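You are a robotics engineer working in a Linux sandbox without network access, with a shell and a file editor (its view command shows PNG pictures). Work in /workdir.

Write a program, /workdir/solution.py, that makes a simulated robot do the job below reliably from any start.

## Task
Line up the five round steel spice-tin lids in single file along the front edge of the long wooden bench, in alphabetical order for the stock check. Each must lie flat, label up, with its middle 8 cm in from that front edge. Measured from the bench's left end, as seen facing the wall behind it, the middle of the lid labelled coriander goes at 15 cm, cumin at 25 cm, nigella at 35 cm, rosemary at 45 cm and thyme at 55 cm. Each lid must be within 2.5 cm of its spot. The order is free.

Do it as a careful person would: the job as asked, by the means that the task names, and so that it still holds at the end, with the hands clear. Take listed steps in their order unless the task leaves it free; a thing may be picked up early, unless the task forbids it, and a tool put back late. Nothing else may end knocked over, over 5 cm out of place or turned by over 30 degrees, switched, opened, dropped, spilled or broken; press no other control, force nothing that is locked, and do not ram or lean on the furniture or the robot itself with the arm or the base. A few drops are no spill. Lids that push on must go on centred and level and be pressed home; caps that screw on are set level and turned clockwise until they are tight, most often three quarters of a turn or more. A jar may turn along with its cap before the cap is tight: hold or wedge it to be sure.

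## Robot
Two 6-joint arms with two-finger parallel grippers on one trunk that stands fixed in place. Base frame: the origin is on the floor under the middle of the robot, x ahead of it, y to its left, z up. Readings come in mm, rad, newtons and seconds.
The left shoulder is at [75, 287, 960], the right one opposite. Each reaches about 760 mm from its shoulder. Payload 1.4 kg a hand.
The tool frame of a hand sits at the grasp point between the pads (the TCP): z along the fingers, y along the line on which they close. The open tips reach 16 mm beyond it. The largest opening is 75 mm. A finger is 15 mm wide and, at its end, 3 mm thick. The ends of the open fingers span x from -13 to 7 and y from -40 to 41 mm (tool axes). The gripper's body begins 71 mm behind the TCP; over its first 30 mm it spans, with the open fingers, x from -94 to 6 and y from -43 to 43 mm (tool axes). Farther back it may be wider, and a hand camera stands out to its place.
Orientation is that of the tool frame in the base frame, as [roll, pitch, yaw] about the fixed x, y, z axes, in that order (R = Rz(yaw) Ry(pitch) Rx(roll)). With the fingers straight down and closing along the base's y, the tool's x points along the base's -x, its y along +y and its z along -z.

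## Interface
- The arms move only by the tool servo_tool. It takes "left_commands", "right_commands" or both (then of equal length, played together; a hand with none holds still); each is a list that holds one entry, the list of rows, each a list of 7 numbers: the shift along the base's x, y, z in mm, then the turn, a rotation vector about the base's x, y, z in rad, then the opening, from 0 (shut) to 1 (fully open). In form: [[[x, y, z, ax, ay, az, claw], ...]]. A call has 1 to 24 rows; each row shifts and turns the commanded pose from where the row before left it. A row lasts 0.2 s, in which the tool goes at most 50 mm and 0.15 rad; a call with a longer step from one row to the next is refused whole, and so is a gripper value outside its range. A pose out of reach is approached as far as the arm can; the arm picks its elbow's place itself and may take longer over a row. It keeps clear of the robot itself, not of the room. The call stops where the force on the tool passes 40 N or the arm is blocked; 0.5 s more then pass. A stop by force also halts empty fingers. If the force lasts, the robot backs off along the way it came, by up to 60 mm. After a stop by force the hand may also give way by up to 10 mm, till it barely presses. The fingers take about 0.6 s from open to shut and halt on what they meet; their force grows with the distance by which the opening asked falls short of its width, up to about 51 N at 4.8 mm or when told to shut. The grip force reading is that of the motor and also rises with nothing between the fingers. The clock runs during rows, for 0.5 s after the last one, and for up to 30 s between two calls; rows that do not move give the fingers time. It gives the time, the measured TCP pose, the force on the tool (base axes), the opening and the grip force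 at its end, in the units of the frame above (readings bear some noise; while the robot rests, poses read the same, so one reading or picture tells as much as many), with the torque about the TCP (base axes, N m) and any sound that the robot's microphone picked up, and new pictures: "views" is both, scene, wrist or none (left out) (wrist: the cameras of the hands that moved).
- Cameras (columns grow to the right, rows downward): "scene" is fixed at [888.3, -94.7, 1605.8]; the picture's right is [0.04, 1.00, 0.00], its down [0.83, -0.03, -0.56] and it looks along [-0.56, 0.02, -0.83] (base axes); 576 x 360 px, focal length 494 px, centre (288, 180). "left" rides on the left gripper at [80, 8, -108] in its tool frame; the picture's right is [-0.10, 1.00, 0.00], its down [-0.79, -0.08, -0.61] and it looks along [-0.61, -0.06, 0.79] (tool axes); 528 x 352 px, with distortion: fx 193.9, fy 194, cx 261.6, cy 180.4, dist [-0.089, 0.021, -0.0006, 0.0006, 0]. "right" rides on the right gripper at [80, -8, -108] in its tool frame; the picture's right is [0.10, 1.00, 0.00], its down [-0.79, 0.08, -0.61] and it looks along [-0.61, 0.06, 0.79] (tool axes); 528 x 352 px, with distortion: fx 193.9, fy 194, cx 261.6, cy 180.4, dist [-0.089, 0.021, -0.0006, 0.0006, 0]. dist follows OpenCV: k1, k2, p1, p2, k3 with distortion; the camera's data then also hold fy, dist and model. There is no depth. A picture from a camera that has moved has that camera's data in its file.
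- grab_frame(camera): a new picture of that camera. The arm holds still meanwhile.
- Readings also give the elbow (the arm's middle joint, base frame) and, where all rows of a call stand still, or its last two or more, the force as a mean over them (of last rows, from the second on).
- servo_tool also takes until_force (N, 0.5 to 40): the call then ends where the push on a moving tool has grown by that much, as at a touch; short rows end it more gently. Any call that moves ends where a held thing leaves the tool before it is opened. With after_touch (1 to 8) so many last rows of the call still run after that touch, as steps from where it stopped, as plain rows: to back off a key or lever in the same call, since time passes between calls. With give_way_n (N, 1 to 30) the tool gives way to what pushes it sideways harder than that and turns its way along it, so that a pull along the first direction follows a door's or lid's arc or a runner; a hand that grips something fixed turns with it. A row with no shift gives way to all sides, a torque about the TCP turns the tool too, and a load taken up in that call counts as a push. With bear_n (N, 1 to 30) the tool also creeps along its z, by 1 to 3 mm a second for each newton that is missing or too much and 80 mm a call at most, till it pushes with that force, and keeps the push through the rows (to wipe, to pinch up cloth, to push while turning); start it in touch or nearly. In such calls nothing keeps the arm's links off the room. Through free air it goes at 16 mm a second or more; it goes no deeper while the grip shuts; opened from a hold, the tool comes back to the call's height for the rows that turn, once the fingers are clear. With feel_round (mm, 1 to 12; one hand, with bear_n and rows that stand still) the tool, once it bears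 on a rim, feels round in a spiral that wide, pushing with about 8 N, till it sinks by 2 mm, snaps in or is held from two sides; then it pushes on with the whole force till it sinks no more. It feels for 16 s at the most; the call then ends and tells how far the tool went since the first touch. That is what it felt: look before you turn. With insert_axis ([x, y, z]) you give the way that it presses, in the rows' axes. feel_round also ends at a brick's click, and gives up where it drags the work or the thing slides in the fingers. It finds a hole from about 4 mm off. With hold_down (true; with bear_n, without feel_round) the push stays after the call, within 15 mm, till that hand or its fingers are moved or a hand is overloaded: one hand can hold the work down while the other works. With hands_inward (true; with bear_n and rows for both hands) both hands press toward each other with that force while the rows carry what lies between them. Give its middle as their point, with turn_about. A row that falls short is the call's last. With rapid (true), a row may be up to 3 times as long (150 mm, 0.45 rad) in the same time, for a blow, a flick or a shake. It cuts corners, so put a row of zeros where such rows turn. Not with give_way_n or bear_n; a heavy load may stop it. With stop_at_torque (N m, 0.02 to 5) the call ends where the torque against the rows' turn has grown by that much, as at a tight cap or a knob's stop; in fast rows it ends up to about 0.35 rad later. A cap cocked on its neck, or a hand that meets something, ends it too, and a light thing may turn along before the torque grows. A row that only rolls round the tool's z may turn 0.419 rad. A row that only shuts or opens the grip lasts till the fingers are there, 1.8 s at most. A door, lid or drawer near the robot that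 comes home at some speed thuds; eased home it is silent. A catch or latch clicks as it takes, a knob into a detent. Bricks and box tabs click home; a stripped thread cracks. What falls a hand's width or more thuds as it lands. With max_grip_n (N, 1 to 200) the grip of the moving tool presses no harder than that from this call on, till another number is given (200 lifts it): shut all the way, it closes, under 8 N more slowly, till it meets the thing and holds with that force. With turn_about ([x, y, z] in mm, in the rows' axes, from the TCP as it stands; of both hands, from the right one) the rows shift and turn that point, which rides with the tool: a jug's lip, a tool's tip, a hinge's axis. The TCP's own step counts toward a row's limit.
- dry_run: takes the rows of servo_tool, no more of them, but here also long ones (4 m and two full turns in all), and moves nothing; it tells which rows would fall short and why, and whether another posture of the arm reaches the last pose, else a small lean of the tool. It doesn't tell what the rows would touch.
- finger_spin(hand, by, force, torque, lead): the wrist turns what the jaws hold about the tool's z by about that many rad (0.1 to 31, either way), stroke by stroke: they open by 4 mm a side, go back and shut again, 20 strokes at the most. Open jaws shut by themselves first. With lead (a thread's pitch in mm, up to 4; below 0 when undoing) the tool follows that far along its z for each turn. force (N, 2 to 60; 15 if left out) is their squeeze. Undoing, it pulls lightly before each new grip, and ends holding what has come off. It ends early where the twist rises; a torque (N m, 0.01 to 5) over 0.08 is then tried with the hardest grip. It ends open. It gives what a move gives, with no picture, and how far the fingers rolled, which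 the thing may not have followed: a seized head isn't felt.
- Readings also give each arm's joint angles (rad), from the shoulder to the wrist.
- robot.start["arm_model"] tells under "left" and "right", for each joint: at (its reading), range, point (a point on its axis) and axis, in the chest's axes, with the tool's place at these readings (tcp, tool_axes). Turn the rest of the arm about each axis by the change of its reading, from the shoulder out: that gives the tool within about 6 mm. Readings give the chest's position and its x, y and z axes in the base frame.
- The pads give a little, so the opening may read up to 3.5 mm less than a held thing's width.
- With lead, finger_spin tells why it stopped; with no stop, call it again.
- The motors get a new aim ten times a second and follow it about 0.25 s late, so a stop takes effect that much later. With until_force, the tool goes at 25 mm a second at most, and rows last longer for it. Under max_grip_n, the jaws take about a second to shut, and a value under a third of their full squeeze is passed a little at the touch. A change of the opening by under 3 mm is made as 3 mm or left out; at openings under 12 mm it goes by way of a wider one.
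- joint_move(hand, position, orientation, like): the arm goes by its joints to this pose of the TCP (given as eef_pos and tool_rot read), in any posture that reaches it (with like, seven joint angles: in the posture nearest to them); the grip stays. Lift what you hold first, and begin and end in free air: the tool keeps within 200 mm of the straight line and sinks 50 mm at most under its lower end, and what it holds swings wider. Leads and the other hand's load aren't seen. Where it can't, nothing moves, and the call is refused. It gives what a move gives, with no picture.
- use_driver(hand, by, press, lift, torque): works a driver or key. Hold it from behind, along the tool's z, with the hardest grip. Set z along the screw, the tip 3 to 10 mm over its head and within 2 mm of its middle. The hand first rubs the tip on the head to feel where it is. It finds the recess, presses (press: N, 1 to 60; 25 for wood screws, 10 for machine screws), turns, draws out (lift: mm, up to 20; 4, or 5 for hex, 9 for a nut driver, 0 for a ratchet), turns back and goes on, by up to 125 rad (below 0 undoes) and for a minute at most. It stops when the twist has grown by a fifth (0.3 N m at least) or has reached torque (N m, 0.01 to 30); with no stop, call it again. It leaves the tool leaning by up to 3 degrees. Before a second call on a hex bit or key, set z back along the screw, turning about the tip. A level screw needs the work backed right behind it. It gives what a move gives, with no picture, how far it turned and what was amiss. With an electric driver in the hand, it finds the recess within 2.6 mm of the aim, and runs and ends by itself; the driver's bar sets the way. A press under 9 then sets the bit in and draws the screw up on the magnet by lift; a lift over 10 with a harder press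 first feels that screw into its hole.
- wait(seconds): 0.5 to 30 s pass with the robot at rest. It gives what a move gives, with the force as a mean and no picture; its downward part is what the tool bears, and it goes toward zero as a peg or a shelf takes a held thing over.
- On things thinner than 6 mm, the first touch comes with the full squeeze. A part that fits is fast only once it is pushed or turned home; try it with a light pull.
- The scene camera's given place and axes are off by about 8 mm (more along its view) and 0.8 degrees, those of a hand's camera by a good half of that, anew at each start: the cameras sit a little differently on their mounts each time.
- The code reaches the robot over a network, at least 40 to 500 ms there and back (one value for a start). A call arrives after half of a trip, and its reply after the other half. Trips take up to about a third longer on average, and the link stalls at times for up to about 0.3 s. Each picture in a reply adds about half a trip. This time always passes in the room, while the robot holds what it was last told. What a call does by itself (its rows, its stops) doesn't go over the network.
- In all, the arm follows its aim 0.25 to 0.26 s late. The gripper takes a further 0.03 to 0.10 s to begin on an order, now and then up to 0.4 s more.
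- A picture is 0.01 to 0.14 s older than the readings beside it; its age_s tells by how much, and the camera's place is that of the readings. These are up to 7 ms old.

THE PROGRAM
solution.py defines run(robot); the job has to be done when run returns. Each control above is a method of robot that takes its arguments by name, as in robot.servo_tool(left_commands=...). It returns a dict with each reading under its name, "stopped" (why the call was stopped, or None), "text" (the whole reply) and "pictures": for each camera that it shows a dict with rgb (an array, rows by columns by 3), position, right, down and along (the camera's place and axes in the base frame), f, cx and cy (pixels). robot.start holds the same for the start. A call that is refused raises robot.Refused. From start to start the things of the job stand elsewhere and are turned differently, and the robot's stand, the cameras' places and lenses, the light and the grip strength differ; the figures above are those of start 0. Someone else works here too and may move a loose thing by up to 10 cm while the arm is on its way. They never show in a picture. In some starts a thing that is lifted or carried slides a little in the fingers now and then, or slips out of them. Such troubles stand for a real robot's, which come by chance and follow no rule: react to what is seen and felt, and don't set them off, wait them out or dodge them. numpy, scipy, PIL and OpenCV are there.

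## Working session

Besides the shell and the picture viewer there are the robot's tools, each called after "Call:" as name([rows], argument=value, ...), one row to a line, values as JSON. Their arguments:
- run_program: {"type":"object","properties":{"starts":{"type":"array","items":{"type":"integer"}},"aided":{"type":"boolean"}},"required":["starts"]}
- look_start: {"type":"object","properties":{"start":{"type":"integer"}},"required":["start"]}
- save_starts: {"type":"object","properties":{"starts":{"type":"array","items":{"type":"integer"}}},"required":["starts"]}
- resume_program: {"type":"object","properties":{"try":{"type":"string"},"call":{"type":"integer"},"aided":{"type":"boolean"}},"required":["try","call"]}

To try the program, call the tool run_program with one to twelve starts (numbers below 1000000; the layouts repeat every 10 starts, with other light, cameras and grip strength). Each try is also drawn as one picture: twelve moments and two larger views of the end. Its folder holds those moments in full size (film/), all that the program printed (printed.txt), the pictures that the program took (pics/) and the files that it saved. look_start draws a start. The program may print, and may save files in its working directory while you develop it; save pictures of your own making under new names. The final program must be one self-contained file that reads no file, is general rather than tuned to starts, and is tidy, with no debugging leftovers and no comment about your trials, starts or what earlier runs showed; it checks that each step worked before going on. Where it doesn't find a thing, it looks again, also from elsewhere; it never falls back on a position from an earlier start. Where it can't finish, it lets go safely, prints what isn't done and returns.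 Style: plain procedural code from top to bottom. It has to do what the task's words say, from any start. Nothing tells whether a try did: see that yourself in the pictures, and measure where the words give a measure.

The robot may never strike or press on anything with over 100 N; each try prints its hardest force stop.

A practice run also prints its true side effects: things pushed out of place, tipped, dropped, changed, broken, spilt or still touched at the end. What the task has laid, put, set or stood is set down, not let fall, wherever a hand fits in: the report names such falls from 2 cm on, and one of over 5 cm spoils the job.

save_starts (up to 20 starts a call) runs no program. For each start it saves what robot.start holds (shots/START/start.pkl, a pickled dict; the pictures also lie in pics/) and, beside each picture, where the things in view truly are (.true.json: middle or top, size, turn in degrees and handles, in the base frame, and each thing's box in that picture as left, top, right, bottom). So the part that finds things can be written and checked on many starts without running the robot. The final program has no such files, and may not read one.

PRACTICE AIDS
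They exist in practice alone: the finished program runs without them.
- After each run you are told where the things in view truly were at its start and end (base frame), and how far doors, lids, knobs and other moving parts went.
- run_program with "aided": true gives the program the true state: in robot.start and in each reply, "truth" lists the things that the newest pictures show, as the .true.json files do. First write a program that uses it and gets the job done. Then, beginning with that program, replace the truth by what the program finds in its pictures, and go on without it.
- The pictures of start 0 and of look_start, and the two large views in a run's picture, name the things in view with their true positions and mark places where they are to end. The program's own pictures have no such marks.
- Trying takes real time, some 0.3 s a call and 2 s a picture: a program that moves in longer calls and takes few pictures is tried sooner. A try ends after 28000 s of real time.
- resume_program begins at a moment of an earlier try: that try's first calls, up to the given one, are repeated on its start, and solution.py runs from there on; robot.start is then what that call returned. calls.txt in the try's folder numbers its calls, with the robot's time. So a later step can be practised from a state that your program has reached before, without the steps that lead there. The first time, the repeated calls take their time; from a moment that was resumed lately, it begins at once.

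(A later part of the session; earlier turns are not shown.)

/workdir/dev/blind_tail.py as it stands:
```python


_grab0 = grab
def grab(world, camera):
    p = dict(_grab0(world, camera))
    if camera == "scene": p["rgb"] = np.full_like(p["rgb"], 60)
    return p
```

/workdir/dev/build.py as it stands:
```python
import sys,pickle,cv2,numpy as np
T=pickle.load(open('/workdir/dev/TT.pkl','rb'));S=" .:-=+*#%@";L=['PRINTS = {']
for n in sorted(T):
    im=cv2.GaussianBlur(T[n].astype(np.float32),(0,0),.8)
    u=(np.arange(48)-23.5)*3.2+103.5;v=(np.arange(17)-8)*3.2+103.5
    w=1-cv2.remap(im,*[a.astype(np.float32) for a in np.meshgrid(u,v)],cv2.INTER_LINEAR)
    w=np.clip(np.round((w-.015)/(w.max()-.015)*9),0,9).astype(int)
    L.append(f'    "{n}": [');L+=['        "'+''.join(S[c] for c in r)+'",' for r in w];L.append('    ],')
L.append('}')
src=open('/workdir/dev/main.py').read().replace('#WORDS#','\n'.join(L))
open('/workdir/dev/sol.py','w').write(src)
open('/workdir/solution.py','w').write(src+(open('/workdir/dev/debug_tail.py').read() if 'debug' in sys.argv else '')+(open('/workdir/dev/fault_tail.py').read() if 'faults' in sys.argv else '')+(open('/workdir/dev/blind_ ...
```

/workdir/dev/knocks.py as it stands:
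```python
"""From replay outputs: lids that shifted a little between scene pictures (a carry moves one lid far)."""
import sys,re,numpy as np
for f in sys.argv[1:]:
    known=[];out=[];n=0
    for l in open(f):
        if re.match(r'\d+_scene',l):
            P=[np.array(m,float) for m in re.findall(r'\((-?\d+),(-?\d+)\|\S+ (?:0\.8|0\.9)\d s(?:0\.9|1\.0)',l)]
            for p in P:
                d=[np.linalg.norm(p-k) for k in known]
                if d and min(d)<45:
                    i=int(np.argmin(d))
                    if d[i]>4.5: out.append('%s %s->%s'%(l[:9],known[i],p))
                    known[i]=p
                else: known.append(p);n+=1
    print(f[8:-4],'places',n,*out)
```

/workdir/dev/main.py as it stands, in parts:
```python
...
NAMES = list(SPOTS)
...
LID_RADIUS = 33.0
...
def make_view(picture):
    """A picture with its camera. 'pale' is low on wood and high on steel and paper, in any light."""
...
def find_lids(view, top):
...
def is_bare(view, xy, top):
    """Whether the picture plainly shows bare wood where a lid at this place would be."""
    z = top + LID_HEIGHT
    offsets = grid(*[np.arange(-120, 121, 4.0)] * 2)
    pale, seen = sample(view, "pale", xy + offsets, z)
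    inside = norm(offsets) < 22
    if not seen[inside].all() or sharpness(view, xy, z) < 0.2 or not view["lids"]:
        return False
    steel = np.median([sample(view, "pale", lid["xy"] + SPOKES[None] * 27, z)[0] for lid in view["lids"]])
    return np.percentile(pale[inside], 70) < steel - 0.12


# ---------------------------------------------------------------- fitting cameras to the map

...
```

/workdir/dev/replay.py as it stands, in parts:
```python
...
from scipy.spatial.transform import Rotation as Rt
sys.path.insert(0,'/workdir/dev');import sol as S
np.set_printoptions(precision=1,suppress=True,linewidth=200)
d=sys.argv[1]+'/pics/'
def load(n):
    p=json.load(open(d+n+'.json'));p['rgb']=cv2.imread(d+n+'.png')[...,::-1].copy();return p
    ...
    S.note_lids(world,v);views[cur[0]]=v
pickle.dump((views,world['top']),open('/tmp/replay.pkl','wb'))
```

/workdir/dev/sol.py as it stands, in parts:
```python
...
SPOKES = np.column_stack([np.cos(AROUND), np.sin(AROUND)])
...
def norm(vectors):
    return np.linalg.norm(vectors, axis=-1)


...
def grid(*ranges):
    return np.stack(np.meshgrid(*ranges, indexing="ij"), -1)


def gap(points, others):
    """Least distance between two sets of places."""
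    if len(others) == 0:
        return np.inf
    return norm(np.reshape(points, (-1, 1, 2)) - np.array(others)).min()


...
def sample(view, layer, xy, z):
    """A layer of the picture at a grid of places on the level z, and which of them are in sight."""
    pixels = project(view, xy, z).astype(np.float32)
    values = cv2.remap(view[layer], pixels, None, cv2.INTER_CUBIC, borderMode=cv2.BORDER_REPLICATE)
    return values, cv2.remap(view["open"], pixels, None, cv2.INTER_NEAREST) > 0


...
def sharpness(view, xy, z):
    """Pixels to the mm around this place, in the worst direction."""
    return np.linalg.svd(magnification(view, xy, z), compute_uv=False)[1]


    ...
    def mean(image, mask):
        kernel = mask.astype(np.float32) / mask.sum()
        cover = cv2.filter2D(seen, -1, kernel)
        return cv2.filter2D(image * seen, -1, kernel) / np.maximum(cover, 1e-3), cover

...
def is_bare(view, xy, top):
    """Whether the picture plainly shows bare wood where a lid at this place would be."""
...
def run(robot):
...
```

Call:
run_program(starts=[3000,3011,3022,3033,3044,3055,3066,3077,3088,3099,3108,3112])

```text
start 3000: the program ran to its end; ended at 365 s after 147 calls; force stops 0; side effects: none; picture: runs/036_start3000/film.png
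truly, at the start (base frame, mm): coriander tin lid middle [530.0, -57.0, 827.0], turned 180.0 degrees; long bench top [480.0, -450.0, 820.0], turned 180.0 degrees; cumin tin lid middle [570.0, 53.0, 827.0], turned 180.0 degrees; nigella tin lid middle [530.0, -227.0, 827.0], turned 180.0 degrees; rosemary tin lid middle [590.0, -142.0, 827.0], turned 180.0 degrees; thyme tin lid middle [540.0, -347.0, 827.0], turned 180.0 degrees
truly, at the end (base frame, mm): coriander tin lid middle [430.0, 233.0, 827.0], turned -153.0 degrees; long bench top [480.0, -450.0, 820.0], turned 180.0 degrees; cumin tin lid middle [429.0, 132.0, 827.0], turned -179.0 degrees; nigella tin lid middle [430.0, 33.0, 827.0], turned -148.0 degrees; rosemary tin lid middle [429.0, -65.0, 827.0], turned -164.0 degrees; thyme tin lid middle [433.0, -163.0, 827.0], turned -154.0 degrees
Done: all five lids lie at their spots.

start 3011: the program ran to its end; ended at 407 s after 151 calls; force stops 0; side effects: none; picture: runs/036_start3011/film.png
truly, at the start (base frame, mm): coriander tin lid middle [580.0, 79.0, 827.0], turned 180.0 degrees; long bench top [530.0, -450.0, 820.0], turned 180.0 degrees; cumin tin lid middle [620.0, 189.0, 827.0], turned 180.0 degrees; nigella tin lid middle [580.0, -91.0, 827.0], turned 180.0 degrees; rosemary tin lid middle [640.0, -6.0, 827.0], turned 180.0 degrees; thyme tin lid middle [590.0, -211.0, 827.0], turned 180.0 degrees
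truly, at the end (base frame, mm): coriander tin lid middle [478.0, 226.0, 827.0], turned -170.0 degrees; long bench top [530.0, -450.0, 820.0], turned 180.0 degrees; cumin tin lid middle [481.0, 131.0, 827.0], turned 171.0 degrees; nigella tin lid middle [482.0, 22.0, 827.0], turned -163.0 degrees; rosemary tin lid middle [482.0, -75.0, 827.0], turned 171.0 degrees; thyme tin lid middle [491.0, -177.0, 827.0], turned -174.0 degrees
Done: all five lids lie at their spots.

start 3022: the program ran to its end; ended at 304 s after 117 calls; force stops 0; side effects: none; picture: runs/036_start3022/film.png
truly, at the start (base frame, mm): coriander tin lid middle [580.0, 155.0, 827.0], turned 180.0 degrees; long bench top [530.0, -450.0, 820.0], turned 180.0 degrees; cumin tin lid middle [620.0, 265.0, 827.0], turned 180.0 degrees; nigella tin lid middle [580.0, -15.0, 827.0], turned 180.0 degrees; rosemary tin lid middle [640.0, 70.0, 827.0], turned 180.0 degrees; thyme tin lid middle [590.0, -135.0, 827.0], turned 180.0 degrees
truly, at the end (base frame, mm): coriander tin lid middle [479.0, 228.0, 827.0], turned -174.0 degrees; long bench top [530.0, -450.0, 820.0], turned 180.0 degrees; cumin tin lid middle [478.0, 130.0, 827.0], turned 161.0 degrees; nigella tin lid middle [480.0, 28.0, 827.0], turned -170.0 degrees; rosemary tin lid middle [480.0, -70.0, 827.0], turned 159.0 degrees; thyme tin lid middle [477.0, -172.0, 827.0], turned 180.0 degrees
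Done: all five lids lie at their spots.

start 3033: the program ran to its end; ended at 305 s after 121 calls; force stops 0; side effects: none; picture: runs/036_start3033/film.png
truly, at the start (base frame, mm): coriander tin lid middle [530.0, 193.0, 827.0], turned 180.0 degrees; long bench top [480.0, -400.0, 820.0], turned 180.0 degrees; cumin tin lid middle [570.0, 303.0, 827.0], turned 180.0 degrees; nigella tin lid middle [530.0, 23.0, 827.0], turned 180.0 degrees; rosemary tin lid middle [590.0, 108.0, 827.0], turned 180.0 degrees; thyme tin lid middle [540.0, -97.0, 827.0], turned 180.0 degrees
truly, at the end (base frame, mm): coriander tin lid middle [430.0, 280.0, 827.0], turned -171.0 degrees; long bench top [480.0, -400.0, 820.0], turned 180.0 degrees; cumin tin lid middle [430.0, 178.0, 827.0], turned 162.0 degrees; nigella tin lid middle [429.0, 79.0, 827.0], turned 179.0 degrees; rosemary tin lid middle [429.0, -20.0, 827.0], turned 159.0 degrees; thyme tin lid middle [431.0, -120.0, 827.0], turned -177.0 degrees
Done: all five lids lie at their spots.

start 3044: the program ran to its end; ended at 331 s after 119 calls; force stops 0; side effects: none; picture: runs/036_start3044/film.png
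truly, at the start (base frame, mm): coriander tin lid middle [530.0, -15.0, 827.0], turned 180.0 degrees; long bench top [480.0, -450.0, 820.0], turned 180.0 degrees; cumin tin lid middle [570.0, 95.0, 827.0], turned 180.0 degrees; nigella tin lid middle [530.0, -185.0, 827.0], turned 180.0 degrees; rosemary tin lid middle [590.0, -100.0, 827.0], turned 180.0 degrees; thyme tin lid middle [540.0, -305.0, 827.0], turned 180.0 degrees
truly, at the end (base frame, mm): coriander tin lid middle [432.0, 231.0, 827.0], turned -156.0 degrees; long bench top [480.0, -450.0, 820.0], turned 180.0 degrees; cumin tin lid middle [430.0, 132.0, 827.0], turned 177.0 degrees; nigella tin lid middle [437.0, 33.0, 827.0], turned -152.0 degrees; rosemary tin lid middle [433.0, -68.0, 827.0], turned -168.0 degrees; thyme tin lid middle [435.0, -169.0, 827.0], turned -160.0 degrees
Done: all five lids lie at their spots.

start 3055: the program ran to its end; ended at 407 s after 159 calls; force stops 0; side effects: none; picture: runs/036_start3055/film.png
truly, at the start (base frame, mm): coriander tin lid middle [530.0, 237.0, 827.0], turned 180.0 degrees; long bench top [480.0, -400.0, 820.0], turned -180.0 degrees; cumin tin lid middle [570.0, 347.0, 827.0], turned 180.0 degrees; nigella tin lid middle [530.0, 67.0, 827.0], turned 180.0 degrees; rosemary tin lid middle [590.0, 152.0, 827.0], turned 180.0 degrees; thyme tin lid middle [540.0, -53.0, 827.0], turned 180.0 degrees
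truly, at the end (base frame, mm): coriander tin lid middle [428.0, 279.0, 827.0], turned -175.0 degrees; long bench top [480.0, -400.0, 820.0], turned -180.0 degrees; cumin tin lid middle [429.0, 179.0, 827.0], turned 156.0 degrees; nigella tin lid middle [431.0, 80.0, 827.0], turned 175.0 degrees; rosemary tin lid middle [430.0, -19.0, 827.0], turned 155.0 degrees; thyme tin lid middle [430.0, -116.0, 827.0], turned 159.0 degrees
Done: all five lids lie at their spots.

start 3066: the program ran to its end; ended at 364 s after 130 calls; force stops 0; side effects: none; picture: runs/036_start3066/film.png
truly, at the start (base frame, mm): coriander tin lid middle [580.0, 55.0, 827.0], turned 180.0 degrees; long bench top [530.0, -450.0, 820.0], turned 180.0 degrees; cumin tin lid middle [620.0, 165.0, 827.0], turned 180.0 degrees; nigella tin lid middle [580.0, -115.0, 827.0], turned 180.0 degrees; rosemary tin lid middle [640.0, -30.0, 827.0], turned 180.0 degrees; thyme tin lid middle [590.0, -235.0, 827.0], turned 180.0 degrees
truly, at the end (base frame, mm): coriander tin lid middle [480.0, 227.0, 827.0], turned -165.0 degrees; long bench top [530.0, -450.0, 820.0], turned 180.0 degrees; cumin tin lid middle [479.0, 127.0, 827.0], turned 172.0 degrees; nigella tin lid middle [484.0, 26.0, 827.0], turned -161.0 degrees; rosemary tin lid middle [476.0, -75.0, 827.0], turned -176.0 degrees; thyme tin lid middle [480.0, -173.0, 827.0], turned -171.0 degrees
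Done: all five lids lie at their spots.

start 3077: the program ran to its end; ended at 306 s after 117 calls; force stops 0; side effects: none; picture: runs/036_start3077/film.png
truly, at the start (base frame, mm): coriander tin lid middle [530.0, 270.0, 827.0], turned 180.0 degrees; long bench top [480.0, -400.0, 820.0], turned 180.0 degrees; cumin tin lid middle [570.0, 380.0, 827.0], turned 180.0 degrees; nigella tin lid middle [530.0, 100.0, 827.0], turned 180.0 degrees; rosemary tin lid middle [590.0, 185.0, 827.0], turned 180.0 degrees; thyme tin lid middle [540.0, -20.0, 827.0], turned 180.0 degrees
truly, at the end (base frame, mm): coriander tin lid middle [431.0, 279.0, 827.0], turned -180.0 degrees; long bench top [480.0, -400.0, 820.0], turned 180.0 degrees; cumin tin lid middle [431.0, 180.0, 827.0], turned 153.0 degrees; nigella tin lid middle [431.0, 83.0, 827.0], turned 173.0 degrees; rosemary tin lid middle [433.0, -19.0, 827.0], turned 152.0 degrees; thyme tin lid middle [430.0, -115.0, 827.0], turned 176.0 degrees
Done: all five lids lie at their spots.

start 3088: the program ran to its end; ended at 306 s after 121 calls; force stops 0; side effects: none; picture: runs/036_start3088/film.png
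truly, at the start (base frame, mm): coriander tin lid middle [530.0, -125.0, 827.0], turned 180.0 degrees; long bench top [480.0, -500.0, 820.0], turned 180.0 degrees; cumin tin lid middle [570.0, -15.0, 827.0], turned 180.0 degrees; nigella tin lid middle [530.0, -295.0, 827.0], turned 180.0 degrees; rosemary tin lid middle [590.0, -210.0, 827.0], turned 180.0 degrees; thyme tin lid middle [540.0, -415.0, 827.0], turned 180.0 degrees
truly, at the end (base frame, mm): coriander tin lid middle [431.0, 185.0, 827.0], turned -155.0 degrees; long bench top [480.0, -500.0, 820.0], turned 180.0 degrees; cumin tin lid middle [433.0, 81.0, 827.0], turned -157.0 degrees; nigella tin lid middle [435.0, -18.0, 827.0], turned -143.0 degrees; rosemary tin lid middle [434.0, -118.0, 827.0], turned -164.0 degrees; thyme tin lid middle [432.0, -221.0, 827.0], turned -155.0 degrees
Done: all five lids lie at their spots.

start 3099: the program ran to its end; ended at 307 s after 126 calls; force stops 0; side effects: none; picture: runs/036_start3099/film.png
truly, at the start (base frame, mm): coriander tin lid middle [530.0, -7.0, 827.0], turned 180.0 degrees; long bench top [480.0, -400.0, 820.0], turned 180.0 degrees; cumin tin lid middle [570.0, 103.0, 827.0], turned 180.0 degrees; nigella tin lid middle [530.0, -177.0, 827.0], turned 180.0 degrees; rosemary tin lid middle [590.0, -92.0, 827.0], turned 180.0 degrees; thyme tin lid middle [540.0, -297.0, 827.0], turned 180.0 degrees
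truly, at the end (base frame, mm): coriander tin lid middle [433.0, 279.0, 827.0], turned -150.0 degrees; long bench top [480.0, -400.0, 820.0], turned 180.0 degrees; cumin tin lid middle [432.0, 181.0, 827.0], turned -177.0 degrees; nigella tin lid middle [431.0, 81.0, 827.0], turned -149.0 degrees; rosemary tin lid middle [429.0, -19.0, 827.0], turned -164.0 degrees; thyme tin lid middle [430.0, -120.0, 827.0], turned -155.0 degrees
Done: all five lids lie at their spots.

start 3108: the program ran to its end; ended at 310 s after 122 calls; force stops 0; side effects: none; picture: runs/036_start3108/film.png
truly, at the start (base frame, mm): coriander tin lid middle [530.0, -125.0, 827.0], turned 180.0 degrees; long bench top [480.0, -500.0, 820.0], turned 180.0 degrees; cumin tin lid middle [570.0, -15.0, 827.0], turned 180.0 degrees; nigella tin lid middle [530.0, -295.0, 827.0], turned 180.0 degrees; rosemary tin lid middle [590.0, -210.0, 827.0], turned 180.0 degrees; thyme tin lid middle [540.0, -415.0, 827.0], turned 180.0 degrees
truly, at the end (base frame, mm): coriander tin lid middle [429.0, 185.0, 827.0], turned -155.0 degrees; long bench top [480.0, -500.0, 820.0], turned 180.0 degrees; cumin tin lid middle [432.0, 85.0, 827.0], turned -163.0 degrees; nigella tin lid middle [433.0, -16.0, 827.0], turned -142.0 degrees; rosemary tin lid middle [432.0, -116.0, 827.0], turned -163.0 degrees; thyme tin lid middle [430.0, -217.0, 827.0], turned -153.0 degrees
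Done: all five lids lie at their spots.

start 3112: the program ran to its end; ended at 323 s after 125 calls; force stops 0; side effects: none; picture: runs/036_start3112/film.png
truly, at the start (base frame, mm): coriander tin lid middle [580.0, 155.0, 827.0], turned 180.0 degrees; long bench top [530.0, -450.0, 820.0], turned 180.0 degrees; cumin tin lid middle [620.0, 265.0, 827.0], turned 180.0 degrees; nigella tin lid middle [580.0, -15.0, 827.0], turned 180.0 degrees; rosemary tin lid middle [640.0, 70.0, 827.0], turned 180.0 degrees; thyme tin lid middle [590.0, -135.0, 827.0], turned 180.0 degrees
truly, at the end (base frame, mm): coriander tin lid middle [480.0, 227.0, 827.0], turned -174.0 degrees; long bench top [530.0, -450.0, 820.0], turned 180.0 degrees; cumin tin lid middle [480.0, 130.0, 827.0], turned 161.0 degrees; nigella tin lid middle [480.0, 22.0, 827.0], turned -165.0 degrees; rosemary tin lid middle [482.0, -74.0, 827.0], turned 159.0 degrees; thyme tin lid middle [481.0, -172.0, 827.0], turned 179.0 degrees
Done: all five lids lie at their spots.
```

```bash
cd /workdir && for s in 3000 3011 3055; do echo runs/036_start$s; done | OMP_NUM_THREADS=1 xargs -P 2 -I{} sh -c 'python3 dev/replay.py {} > /tmp/rp_$(basename {}).txt 2>&1'; for s in 3000 3011 3055; do echo "== $s"; grep "scene\|STRAINED\|Error\|True" /tmp/rp_036_start$s.txt | sed -E 's/\|[0-9. s]+\)/)/g' | cut -c1-120;  ls runs/036_start$s/pics | grep png | sed 's/.png//;s/_scene/S/;s/_left/L/;s/_right/R/' | tr '\n' ' '; echo; done
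```

```text
== 3000
AssertionError: ('025_scene', 'left')
000L 000R 000S 001S 005R 008R 013L 016L 019L 021L 025S 028L 030L 031S 049S 052R 054R 055S 071S 073R 077R 078S 092S 094R 098R 100R 101S 115S 117L 125L 128L 129S 145S 147R 150R 151S 163S 165L 167L 171R 173S 
== 3011
True 818.9465360158439 [401.4 372.4]
021_scene nig(578,-94) ros(638,-10) thy(587,-213) cum(619,182) cor(579,74)
029_scene nig(578,-94) ros(638,-10) cum(619,182) thy(588,-213) cor(579,74)
046_scene thy(488,-179) nig(578,-94) ros(638,-10) cum(619,182) cor(579,74)
052_scene nig(578,-94) ros(638,-10) cum(619,182) cor(579,74) thy(488,-180)
069_scene thy(488,-179) ros(638,-10) cum(619,182) nig(481,18) cor(579,74)
075_scene thy(488,-179) cor(579,74) ros(638,-10) cum(619,182) nig(481,18)
091_scene thy(488,-179) ros(638,-10) cum(619,182) cor(479,219) nig(481,18)
104_scene cum(619,182) ros(638,-10) thy(488,-179) nig(481,18) cor(478,220)
119_scene thy(488,-179) ros(638,-10) cor(479,219) nig(481,18) cum(481,125)
124_scene ros(639,-9) thy(488,-179) cor(479,219) ros(481,125)
128_scene thy(488,-179) ros(638,-10) cor(478,220) nig(481,18) cum(481,125)
134_scene ros(638,-9) thy(488,-179) nig(479,18) cor(481,220)
138_scene thy(488,-179) ros(638,-10) cor(478,220) nig(481,18) cum(481,125)
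166_scene thy(488,-179) cor(479,219) nig(481,18) ros(480,-78) cum(481,125)
176_scene thy(488,-179) nig(481,18) cor(478,219) ros(480,-78) cum(481,125)
000L 000R 000S 001S 005R 008R 012L 015L 018L 021S 024R 028R 029S 046S 049R 051R 052S 069S 071L 074L 075S 091S 093L 097L 103L 104S 119S 121R 123R 124S 128S 130L 133L 134S 138S 140R 142R 150R 153R 166S 168L 170L 174R 176S 
== 3055
True 822.0509428188795 [344.2 435.2]
021_scene ros(585,158) cum(565,353) cor(524,243) thy(534,-47) nig(524,73)
029_scene ros(585,158) cor(525,244) cum(565,353) thy(534,-47) nig(524,73)
033_scene ros(585,158) cum(565,353) cor(524,243) thy(534,-47) nig(524,73)
040_scene ros(585,158) cum(565,353) cor(524,243) thy(534,-47) nig(524,73)
056_scene ros(585,158) cum(565,353) cor(524,243) thy(534,-47) nig(424,86)
063_scene ros(585,158) cum(565,353) cor(525,243) thy(534,-47) nig(424,86)
067_scene ros(585,158) cum(565,353) cor(524,243) thy(534,-47) nig(424,86)
074_scene ros(585,158) cum(565,353) cor(524,243) nig(424,87)
078_scene ros(585,158) cum(565,353) cor(524,243) thy(534,-47) nig(424,86)
085_scene ros(585,158) cor(524,243) cum(565,353) thy(534,-47) nig(424,86)
088_scene ros(585,158) cum(565,353) cor(524,243) thy(534,-47) nig(424,86)
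095_scene ros(585,159) cum(565,353) thy(534,-47) cor(524,241) ros(424,86)
110_scene cum(565,353) ros(423,-13) cor(524,243) thy(534,-47) nig(424,86)
115_scene cor(525,244) cum(565,353) ros(423,-13) thy(534,-47) nig(424,86)
128_scene cum(565,353) ros(423,-13) cor(421,286) thy(534,-47) nig(424,86)
156_scene cum(565,353) ros(423,-13) thy(424,-110) cor(421,286) nig(424,86)
161_scene cum(565,353) ros(423,-13) thy(424,-110) cor(421,286) nig(424,86)
175_scene ros(423,-13) thy(424,-110) cum(423,185) cor(421,286) nig(424,86)
185_scene ros(423,-13) thy(424,-110) cum(423,185) cor(421,286) nig(424,86)
000L 000R 000S 001S 005R 008R 012L 015L 018L 021S 024L 028L 029S 033S 036L 039L 040S 056S 059R 062R 063S 067S 070L 073L 074S 078S 080L 084L 085S 088S 090L 094L 095S 110S 112L 114L 115S 128S 130R 138R 141R 156S 158L 160L 161S 175S 177L 179L 183R 185S 
```

View /workdir/runs/036_start3055/film.png

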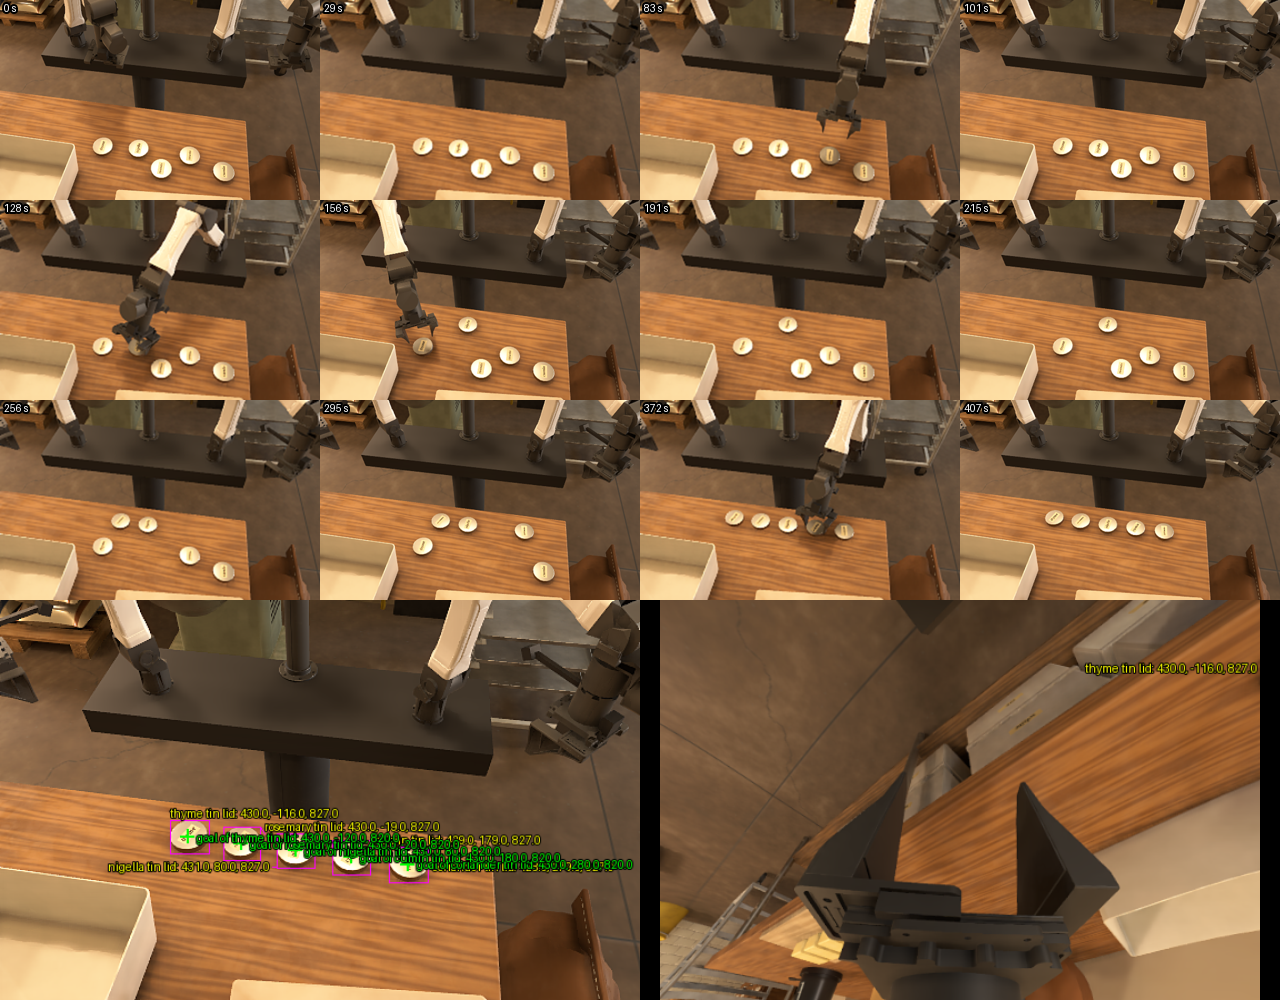

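```bash
cd /workdir && cat > /tmp/bare.py <<'E'
import sys,pickle,cv2,numpy as np,subprocess,json
sys.path.insert(0,'/workdir/dev');import sol as S
tiles=[]
for s,bad in((3055,['029','063','074','085']),(3011,['124','134'])):
    subprocess.run(['python3','dev/replay.py','runs/036_start%d'%s],stdout=subprocess.DEVNULL)
    V,top=pickle.load(open('/tmp/replay.pkl','rb'));pickle.dump((V,top),open('/tmp/replay%d.pkl'%s,'wb'))
    names=[n for n in V if 'scene' in n]
    for b in bad:
        n=b+'_scene';v=V[n];prev=V[names[names.index(n)-1]];z=top+14
        steel=np.median([S.sample(v,"pale",l["xy"]+S.SPOKES[None]*27,z)[0] for l in v["lids"]])
        off=S.grid(*[np.arange(-120,121,4.0)]*2);out=[]
        for l in prev['lids']:
            pale,_=S.sample(v,'pale',l['xy']+off,z);r=S.norm(off)
            out.append('%s in %.2f ring %.2f found %d bare %d'%(np.round(l['xy']),np.percentile(pale[r<22],70),np.median(pale[(r>40)&(r<52)]),S.gap(l['xy'],[k['xy'] for k in v['lids']])<12,S.is_bare(v,l['xy'],top)))
        print(s,n,'steel %.2f'%steel,[ (np.round(k['xy']),round(float(k['matches'].max()+k['share']),2)) for k in v['lids'] if S.gap(k['xy'],[l['xy'] for l in prev['lids']])>12]);print('   '+'\n   '.join(out))
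        im=cv2.imread('runs/036_start%d/pics/%s.png'%(s,n));cv2.putText(im,'%d %s'%(s,n),(5,20),0,.7,(0,255,0),2);tiles.append(im)
cv2.imwrite('/tmp/bare.png',np.vstack([np.hstack(tiles[:3]),np.hstack(tiles[3:])]))
E
python3 /tmp/bare.py
```

```text
3055 029_scene steel -0.03 []
   [585. 158.] in -0.00 ring -0.45 found 1 bare 0
   [565. 353.] in -0.04 ring -0.46 found 1 bare 0
   [524. 243.] in -0.21 ring -0.48 found 1 bare 1
   [534. -47.] in -0.00 ring -0.45 found 1 bare 0
   [524.  73.] in -0.00 ring -0.45 found 1 bare 0
3055 063_scene steel -0.06 []
   [585. 158.] in -0.00 ring -0.45 found 1 bare 0
   [565. 353.] in -0.02 ring -0.45 found 1 bare 0
   [524. 243.] in -0.01 ring -0.46 found 1 bare 0
   [534. -47.] in -0.20 ring -0.46 found 1 bare 1
   [424.  86.] in -0.00 ring -0.44 found 1 bare 0
3055 074_scene steel -0.06 []
   [585. 158.] in -0.00 ring -0.45 found 1 bare 0
   [565. 353.] in -0.03 ring -0.45 found 1 bare 0
   [524. 243.] in -0.01 ring -0.46 found 1 bare 0
   [534. -47.] in -0.20 ring -0.45 found 0 bare 1
   [424.  86.] in -0.18 ring -0.46 found 1 bare 0
3055 085_scene steel -0.03 []
   [585. 158.] in -0.00 ring -0.45 found 1 bare 0
   [565. 353.] in -0.21 ring -0.46 found 1 bare 1
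   [524. 243.] in -0.00 ring -0.46 found 1 bare 0
   [534. -47.] in -0.00 ring -0.44 found 1 bare 0
   [424.  86.] in -0.00 ring -0.45 found 1 bare 0
3011 124_scene steel -0.13 []
   [ 488. -179.] in -0.00 ring -0.47 found 1 bare 0
   [638. -10.] in -0.21 ring -0.44 found 1 bare 0
   [479. 219.] in -0.02 ring -0.41 found 1 bare 0
   [481.  18.] in -0.26 ring -0.26 found 0 bare 1
   [481. 125.] in -0.05 ring -0.38 found 1 bare 0
3011 134_scene steel -0.12 []
   [ 488. -179.] in -0.00 ring -0.44 found 1 bare 0
   [638. -10.] in -0.19 ring -0.44 found 1 bare 0
   [478. 220.] in -0.02 ring -0.40 found 1 bare 0
   [481.  18.] in -0.03 ring -0.43 found 1 bare 0
   [481. 125.] in -0.25 ring -0.27 found 0 bare 1
```

View /tmp/bare.png

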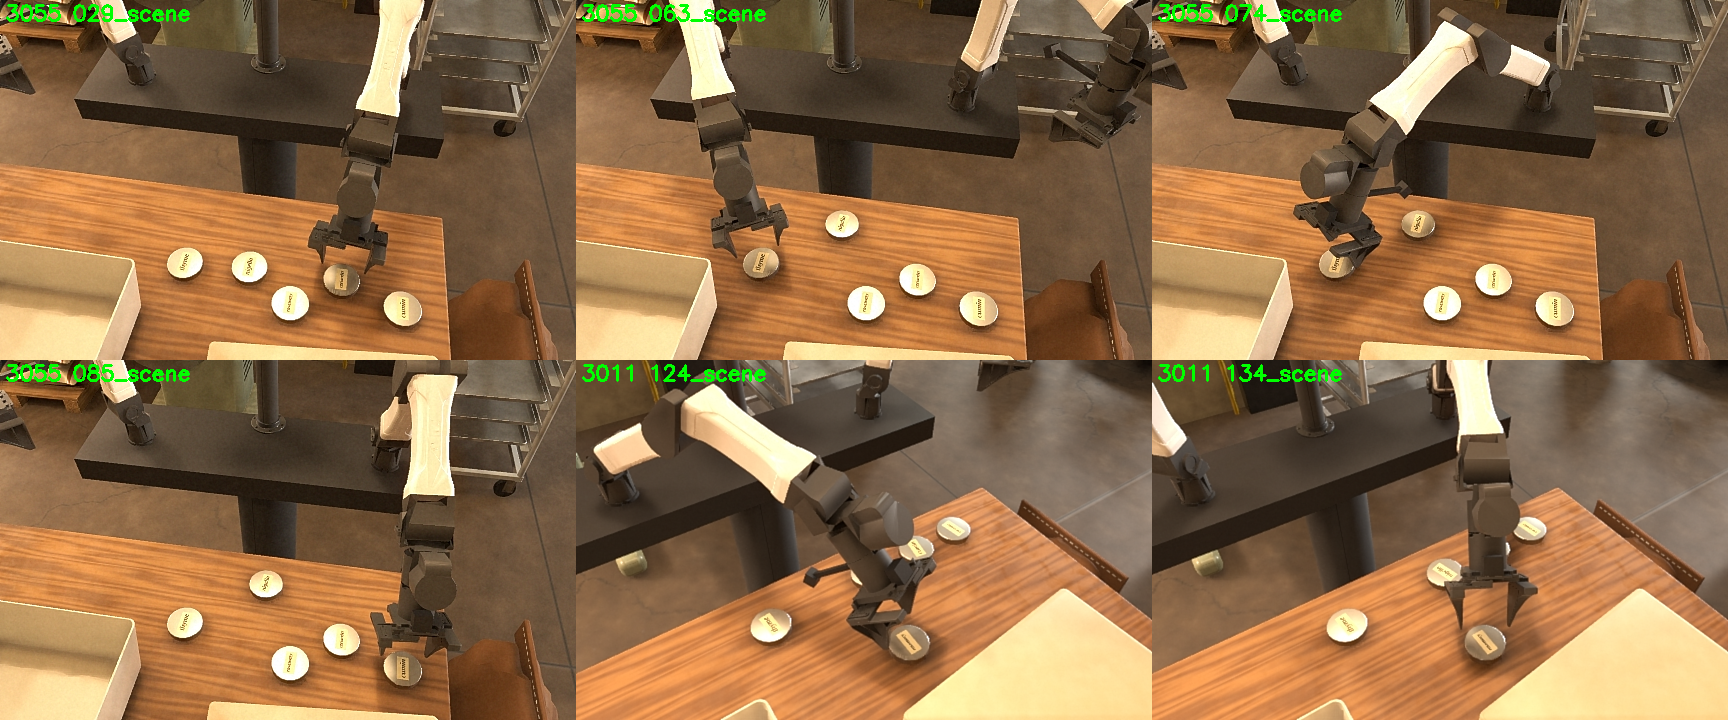

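```bash
cd /workdir && sed -i "s#open('/tmp/replay.pkl','wb')#open('/tmp/views_'+os.path.basename(sys.argv[1])+'.pkl','wb')#" dev/replay.py && (ls -d runs/036_* | grep -v 3000; ls -d runs/031_start2{108,047,014,069} runs/030_start{67,70}) | OMP_NUM_THREADS=1 xargs -P 2 -I{} sh -c 'python3 dev/replay.py {} > /tmp/rp_$(basename {}).txt 2>&1'; ls /tmp/views_*.pkl | wc -l
```

```text
Still running in the background as job /tmp/bash_jobs.1000/e2c16d359ab4 (pid 11475).
```

```bash
cd /workdir && cat > /tmp/bare2.py <<'E'
import sys,pickle,glob,numpy as np
sys.path.insert(0,'/workdir/dev');import sol as S
R=[]
for f in sorted(glob.glob('/tmp/views_*.pkl')):
    V,top=pickle.load(open(f,'rb'));z=top+14;names=list(V)
    full=[n for n in names if 'scene' in n and len(V[n]['lids'])==5 and all(l['matches'].max()>.8 for l in V[n]['lids'])]
    allp=np.array([l['xy'] for n in full for l in V[n]['lids']])
    U=[]
    for p in allp:
        if S.gap(p,U)>15:U.append(p)
    for n in names:
        v=V[n];pr=[m for m in full if m<=n]
        if not pr or not v['lids']:continue
        now=[l['xy'] for l in V[pr[-1]]['lids']]
        if any(S.gap(l['xy'],now)>15 and l['matches'].max()>.85 for l in v['lids']):continue
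        steel=np.median([S.sample(v,"pale",l["xy"]+S.SPOKES[None]*27,z)[0] for l in v["lids"]])
        wood=np.median([S.sample(v,"pale",l["xy"]+S.SPOKES[None]*55,top)[0] for l in v["lids"]])
        off=S.grid(*[np.arange(-24,25,4.0)]*2);ins=S.norm(off)<22
        for p in U:
            g=S.gap(p,now)
            if 6<g<60:continue
            pale,seen=S.sample(v,'pale',p+off,z)
            if not seen[ins].all() or S.sharpness(v,p,z)<.2:continue
            R.append(('scene' in n,g<=6,np.percentile(pale[ins],70),steel,wood))
R=np.array(R)
for sc in(1,0):
    r=R[R[:,0]==sc];lid=r[:,1]==1;x,st,w=r[:,2:].T
    print('scene' if sc else 'hand','lid',lid.sum(),'bare',(~lid).sum(),'contrast',np.percentile(st-w,[0,1,50,100]).round(2))
    for nm,t in [('old',st-.12)]+[(k,w+k*(st-w)) for k in(.5,.4,1/3,.25)]+[('min%.2f'%k,np.minimum(st-.12,w+k*(st-w))) for k in(.4,1/3)]:
        print('  ',nm,'false bare',(x<t)[lid].sum(),'bare found %.3f'%(x<t)[~lid].mean())
E
python3 /tmp/bare2.py; python3 dev/knocks.py /tmp/rp_036*.txt; grep "STRAINED" /tmp/rp_036*.txt | cut -c1-200
```

```text
scene lid 897 bare 789 contrast [0.25 0.25 0.3  0.45]
   old false bare 33 bare found 0.943
   0.5 false bare 25 bare found 0.930
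   0.4 false bare 25 bare found 0.929
   0.3333333333333333 false bare 25 bare found 0.928
   0.25 false bare 25 bare found 0.919
   min0.40 false bare 25 bare found 0.929
   min0.33 false bare 25 bare found 0.928
hand lid 514 bare 320 contrast [0.19 0.2  0.23 0.26]
   old false bare 18 bare found 0.988
   0.5 false bare 18 bare found 0.988
   0.4 false bare 18 bare found 0.972
   0.3333333333333333 false bare 18 bare found 0.972
   0.25 false bare 17 bare found 0.950
   min0.40 false bare 18 bare found 0.972
   min0.33 false bare 18 bare found 0.972
036_start3000 places 0
036_start3011 places 10
036_start3022 places 10
036_start3033 places 10
036_start3044 places 10
036_start3055 places 10
036_start3066 places 8
036_start3077 places 10
036_start3088 places 10
036_start3099 places 10
036_start3108 places 9
036_start3112 places 10
```

```bash
cd /workdir && python3 - <<'E'
p='dev/main.py';s=open(p).read()
old=s[s.index('    offsets = grid(*[np.arange(-120, 121, 4.0)] * 2)'):s.index('# ---------------------------------------------------------------- fitting cameras')]
new='''    offsets = grid(*[np.arange(-24, 25, 4.0)] * 2)
    pale, seen = sample(view, "pale", xy + offsets, z)
    inside = norm(offsets) < 22
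    if not seen[inside].all() or sharpness(view, xy, z) < 0.2 or not view["lids"]:
        return False
    middles = np.array([[lid["xy"]] for lid in view["lids"]])
    steel = np.median(sample(view, "pale", middles + SPOKES * (LID_RADIUS - 6), z)[0])
    wood = np.median(sample(view, "pale", middles + SPOKES * (LID_RADIUS + 22), top)[0])
    return np.percentile(pale[inside], 70) < min(steel - 0.12, wood + (steel - wood) / 3)


'''
open(p,'w').write(s.replace(old,new))
E
python3 dev/build.py && diff dev/final_v7.py solution.py; python3 - <<'E'
import sys,json,cv2,numpy as np,pickle
sys.path.insert(0,'/workdir/dev');import sol as S
for s,bad in((3055,['029','063','074','085']),(3011,['124','134'])):
    V,top=pickle.load(open('/tmp/replay%d.pkl'%s,'rb'));names=[n for n in V if 'scene' in n]
    print([[bool(S.is_bare(V[b+'_scene'],l['xy'],top)) for l in V[names[names.index(b+'_scene')-1]]['lids']].count(True) for b in bad], [bool(S.is_bare(V[names[-1]],l['xy'],top)) for l in V[names[0]]['lids']])
d='/workdir/runs/036_start3000/pics/';T=[]
for n in('025','049','071','092','115','145','163','173'):
    p=json.load(open(d+n+'_scene.json'));im=cv2.imread(d+n+'_scene.png');p['rgb']=im[...,::-1].copy();v=S.make_view(p);S.find_lids(v,820)
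    print(n,sorted((S.NAMES[np.argmax(l['matches'])][:3],*np.round(l['xy']).astype(int).tolist()) for l in v['lids']))
    if n in('071','092','115','145','163','173'):cv2.putText(im,n,(5,20),0,.7,(0,255,0),2);T.append(im)
cv2.imwrite('/tmp/s3000.png',np.vstack([np.hstack(T[:3]),np.hstack(T[3:])]))
E
```

```text
386c386
<     offsets = grid(*[np.arange(-120, 121, 4.0)] * 2)
---
>     offsets = grid(*[np.arange(-24, 25, 4.0)] * 2)
391,392c391,394
<     steel = np.median([sample(view, "pale", lid["xy"] + SPOKES[None] * 27, z)[0] for lid in view["lids"]])
<     return np.percentile(pale[inside], 70) < steel - 0.12
---
>     middles = np.array([[lid["xy"]] for lid in view["lids"]])
>     steel = np.median(sample(view, "pale", middles + SPOKES * (LID_RADIUS - 6), z)[0])
>     wood = np.median(sample(view, "pale", middles + SPOKES * (LID_RADIUS + 22), top)[0])
>     return np.percentile(pale[inside], 70) < min(steel - 0.12, wood + (steel - wood) / 3)
[0, 0, 0, 0] [True, True, True, True, True]
[0, 0] [True, True, True, True, True]
025 [('cor', 546, -55), ('cum', 587, 56), ('nig', 545, -226), ('ros', 606, -141), ('thy', 555, -348)]
049 [('cor', 546, -55), ('cum', 444, 137), ('nig', 545, -226), ('ros', 606, -141), ('thy', 555, -348)]
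071 [('cor', 546, -55), ('cum', 444, 137), ('nig', 450, 45), ('ros', 606, -141), ('thy', 555, -348)]
092 [('cor', 546, -55), ('cum', 444, 137), ('nig', 450, 45), ('ros', 606, -141), ('thy', 447, -161)]
115 [('cor', 546, -55), ('cum', 444, 137), ('nig', 445, 37), ('ros', 606, -141), ('thy', 447, -161)]
145 [('cor', 445, 240), ('cum', 444, 137), ('nig', 445, 37), ('ros', 606, -141), ('thy', 447, -161)]
163 [('cor', 445, 240), ('cum', 444, 137), ('nig', 445, 37), ('ros', 444, -62), ('thy', 447, -161)]
173 [('cor', 445, 240), ('cum', 444, 137), ('nig', 445, 37), ('ros', 444, -62), ('thy', 447, -161)]
```

View /tmp/s3000.png

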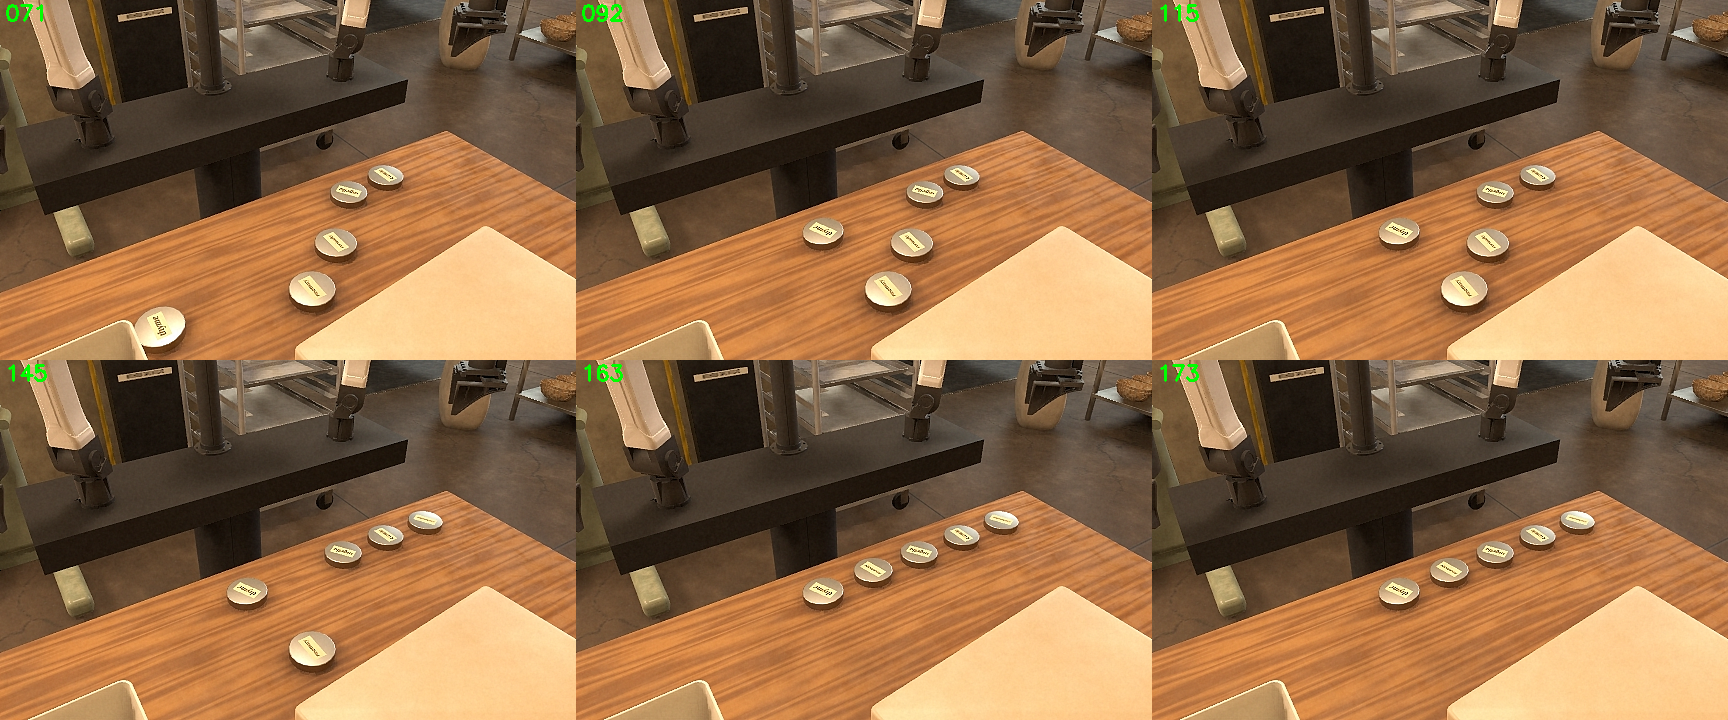

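```bash
cd /workdir && cp solution.py dev/final_v8.py && cp dev/main.py dev/main_v8.py && python3 dev/build.py debug faults
```

```text
(no output)
```

Call:
run_program(starts=[3055,3011,3124,3136], aided=true)

```text
start 3055: the program ran to its end; ended at 452 s after 176 calls; force stops 0; side effects: white tub was pushed out of place; picture: runs/037_start3055/film.png
truly, at the start (base frame, mm): coriander tin lid middle [530.0, 237.0, 827.0], turned 180.0 degrees; long bench top [480.0, -400.0, 820.0], turned -180.0 degrees; cumin tin lid middle [570.0, 347.0, 827.0], turned 180.0 degrees; nigella tin lid middle [530.0, 67.0, 827.0], turned 180.0 degrees; rosemary tin lid middle [590.0, 152.0, 827.0], turned 180.0 degrees; thyme tin lid middle [540.0, -53.0, 827.0], turned 180.0 degrees
truly, at the end (base frame, mm): coriander tin lid middle [430.0, 280.0, 827.0], turned -175.0 degrees; long bench top [480.0, -400.0, 820.0], turned -180.0 degrees; cumin tin lid middle [431.0, 178.0, 827.0], turned 156.0 degrees; nigella tin lid middle [429.0, 80.0, 827.0], turned 176.0 degrees; rosemary tin lid middle [432.0, -22.0, 827.0], turned 154.0 degrees; thyme tin lid middle [431.0, -119.0, 827.0], turned 159.0 degrees
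Done: all five lids lie at their spots.

start 3011: the program ran to its end; ended at 516 s after 181 calls; force stops 0; side effects: none; picture: runs/037_start3011/film.png
truly, at the start (base frame, mm): coriander tin lid middle [580.0, 79.0, 827.0], turned 180.0 degrees; long bench top [530.0, -450.0, 820.0], turned 180.0 degrees; cumin tin lid middle [620.0, 189.0, 827.0], turned 180.0 degrees; nigella tin lid middle [580.0, -91.0, 827.0], turned 180.0 degrees; rosemary tin lid middle [640.0, -6.0, 827.0], turned 180.0 degrees; thyme tin lid middle [590.0, -211.0, 827.0], turned 180.0 degrees
truly, at the end (base frame, mm): coriander tin lid middle [482.0, 224.0, 827.0], turned -170.0 degrees; long bench top [530.0, -450.0, 820.0], turned 180.0 degrees; cumin tin lid middle [481.0, 128.0, 827.0], turned 170.0 degrees; nigella tin lid middle [484.0, 23.0, 827.0], turned -168.0 degrees; rosemary tin lid middle [484.0, -77.0, 827.0], turned -178.0 degrees; thyme tin lid middle [484.0, -178.0, 827.0], turned -174.0 degrees
Done: all five lids lie at their spots.

start 3124: the program ran to its end; ended at 569 s after 224 calls; force stops 0; side effects: none; picture: runs/037_start3124/film.png
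truly, at the start (base frame, mm): coriander tin lid middle [530.0, -15.0, 827.0], turned 180.0 degrees; long bench top [480.0, -450.0, 820.0], turned 180.0 degrees; cumin tin lid middle [570.0, 95.0, 827.0], turned 180.0 degrees; nigella tin lid middle [530.0, -185.0, 827.0], turned 180.0 degrees; rosemary tin lid middle [590.0, -100.0, 827.0], turned 180.0 degrees; thyme tin lid middle [540.0, -305.0, 827.0], turned 180.0 degrees
truly, at the end (base frame, mm): coriander tin lid middle [427.0, 235.0, 827.0], turned -146.0 degrees; long bench top [480.0, -450.0, 820.0], turned 180.0 degrees; cumin tin lid middle [431.0, 136.0, 827.0], turned 154.0 degrees; nigella tin lid middle [432.0, 34.0, 827.0], turned 161.0 degrees; rosemary tin lid middle [431.0, -67.0, 827.0], turned -167.0 degrees; thyme tin lid middle [431.0, -166.0, 827.0], turned -159.0 degrees
Done: all five lids lie at their spots.

start 3136: the program ran to its end; ended at 735 s after 276 calls; force stops 0; side effects: none; picture: runs/037_start3136/film.png
truly, at the start (base frame, mm): coriander tin lid middle [580.0, 55.0, 827.0], turned 180.0 degrees; long bench top [530.0, -450.0, 820.0], turned 180.0 degrees; cumin tin lid middle [620.0, 165.0, 827.0], turned 180.0 degrees; nigella tin lid middle [580.0, -115.0, 827.0], turned 180.0 degrees; rosemary tin lid middle [640.0, -30.0, 827.0], turned 180.0 degrees; thyme tin lid middle [590.0, -235.0, 827.0], turned 180.0 degrees
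truly, at the end (base frame, mm): coriander tin lid middle [482.0, 236.0, 827.0], turned 177.0 degrees; long bench top [530.0, -450.0, 820.0], turned 180.0 degrees; cumin tin lid middle [479.0, 135.0, 827.0], turned 172.0 degrees; nigella tin lid middle [479.0, 33.0, 827.0], turned -169.0 degrees; rosemary tin lid middle [480.0, -67.0, 827.0], turned -174.0 degrees; thyme tin lid middle [480.0, -165.0, 827.0], turned -170.0 degrees
Done: all five lids lie at their spots.
```

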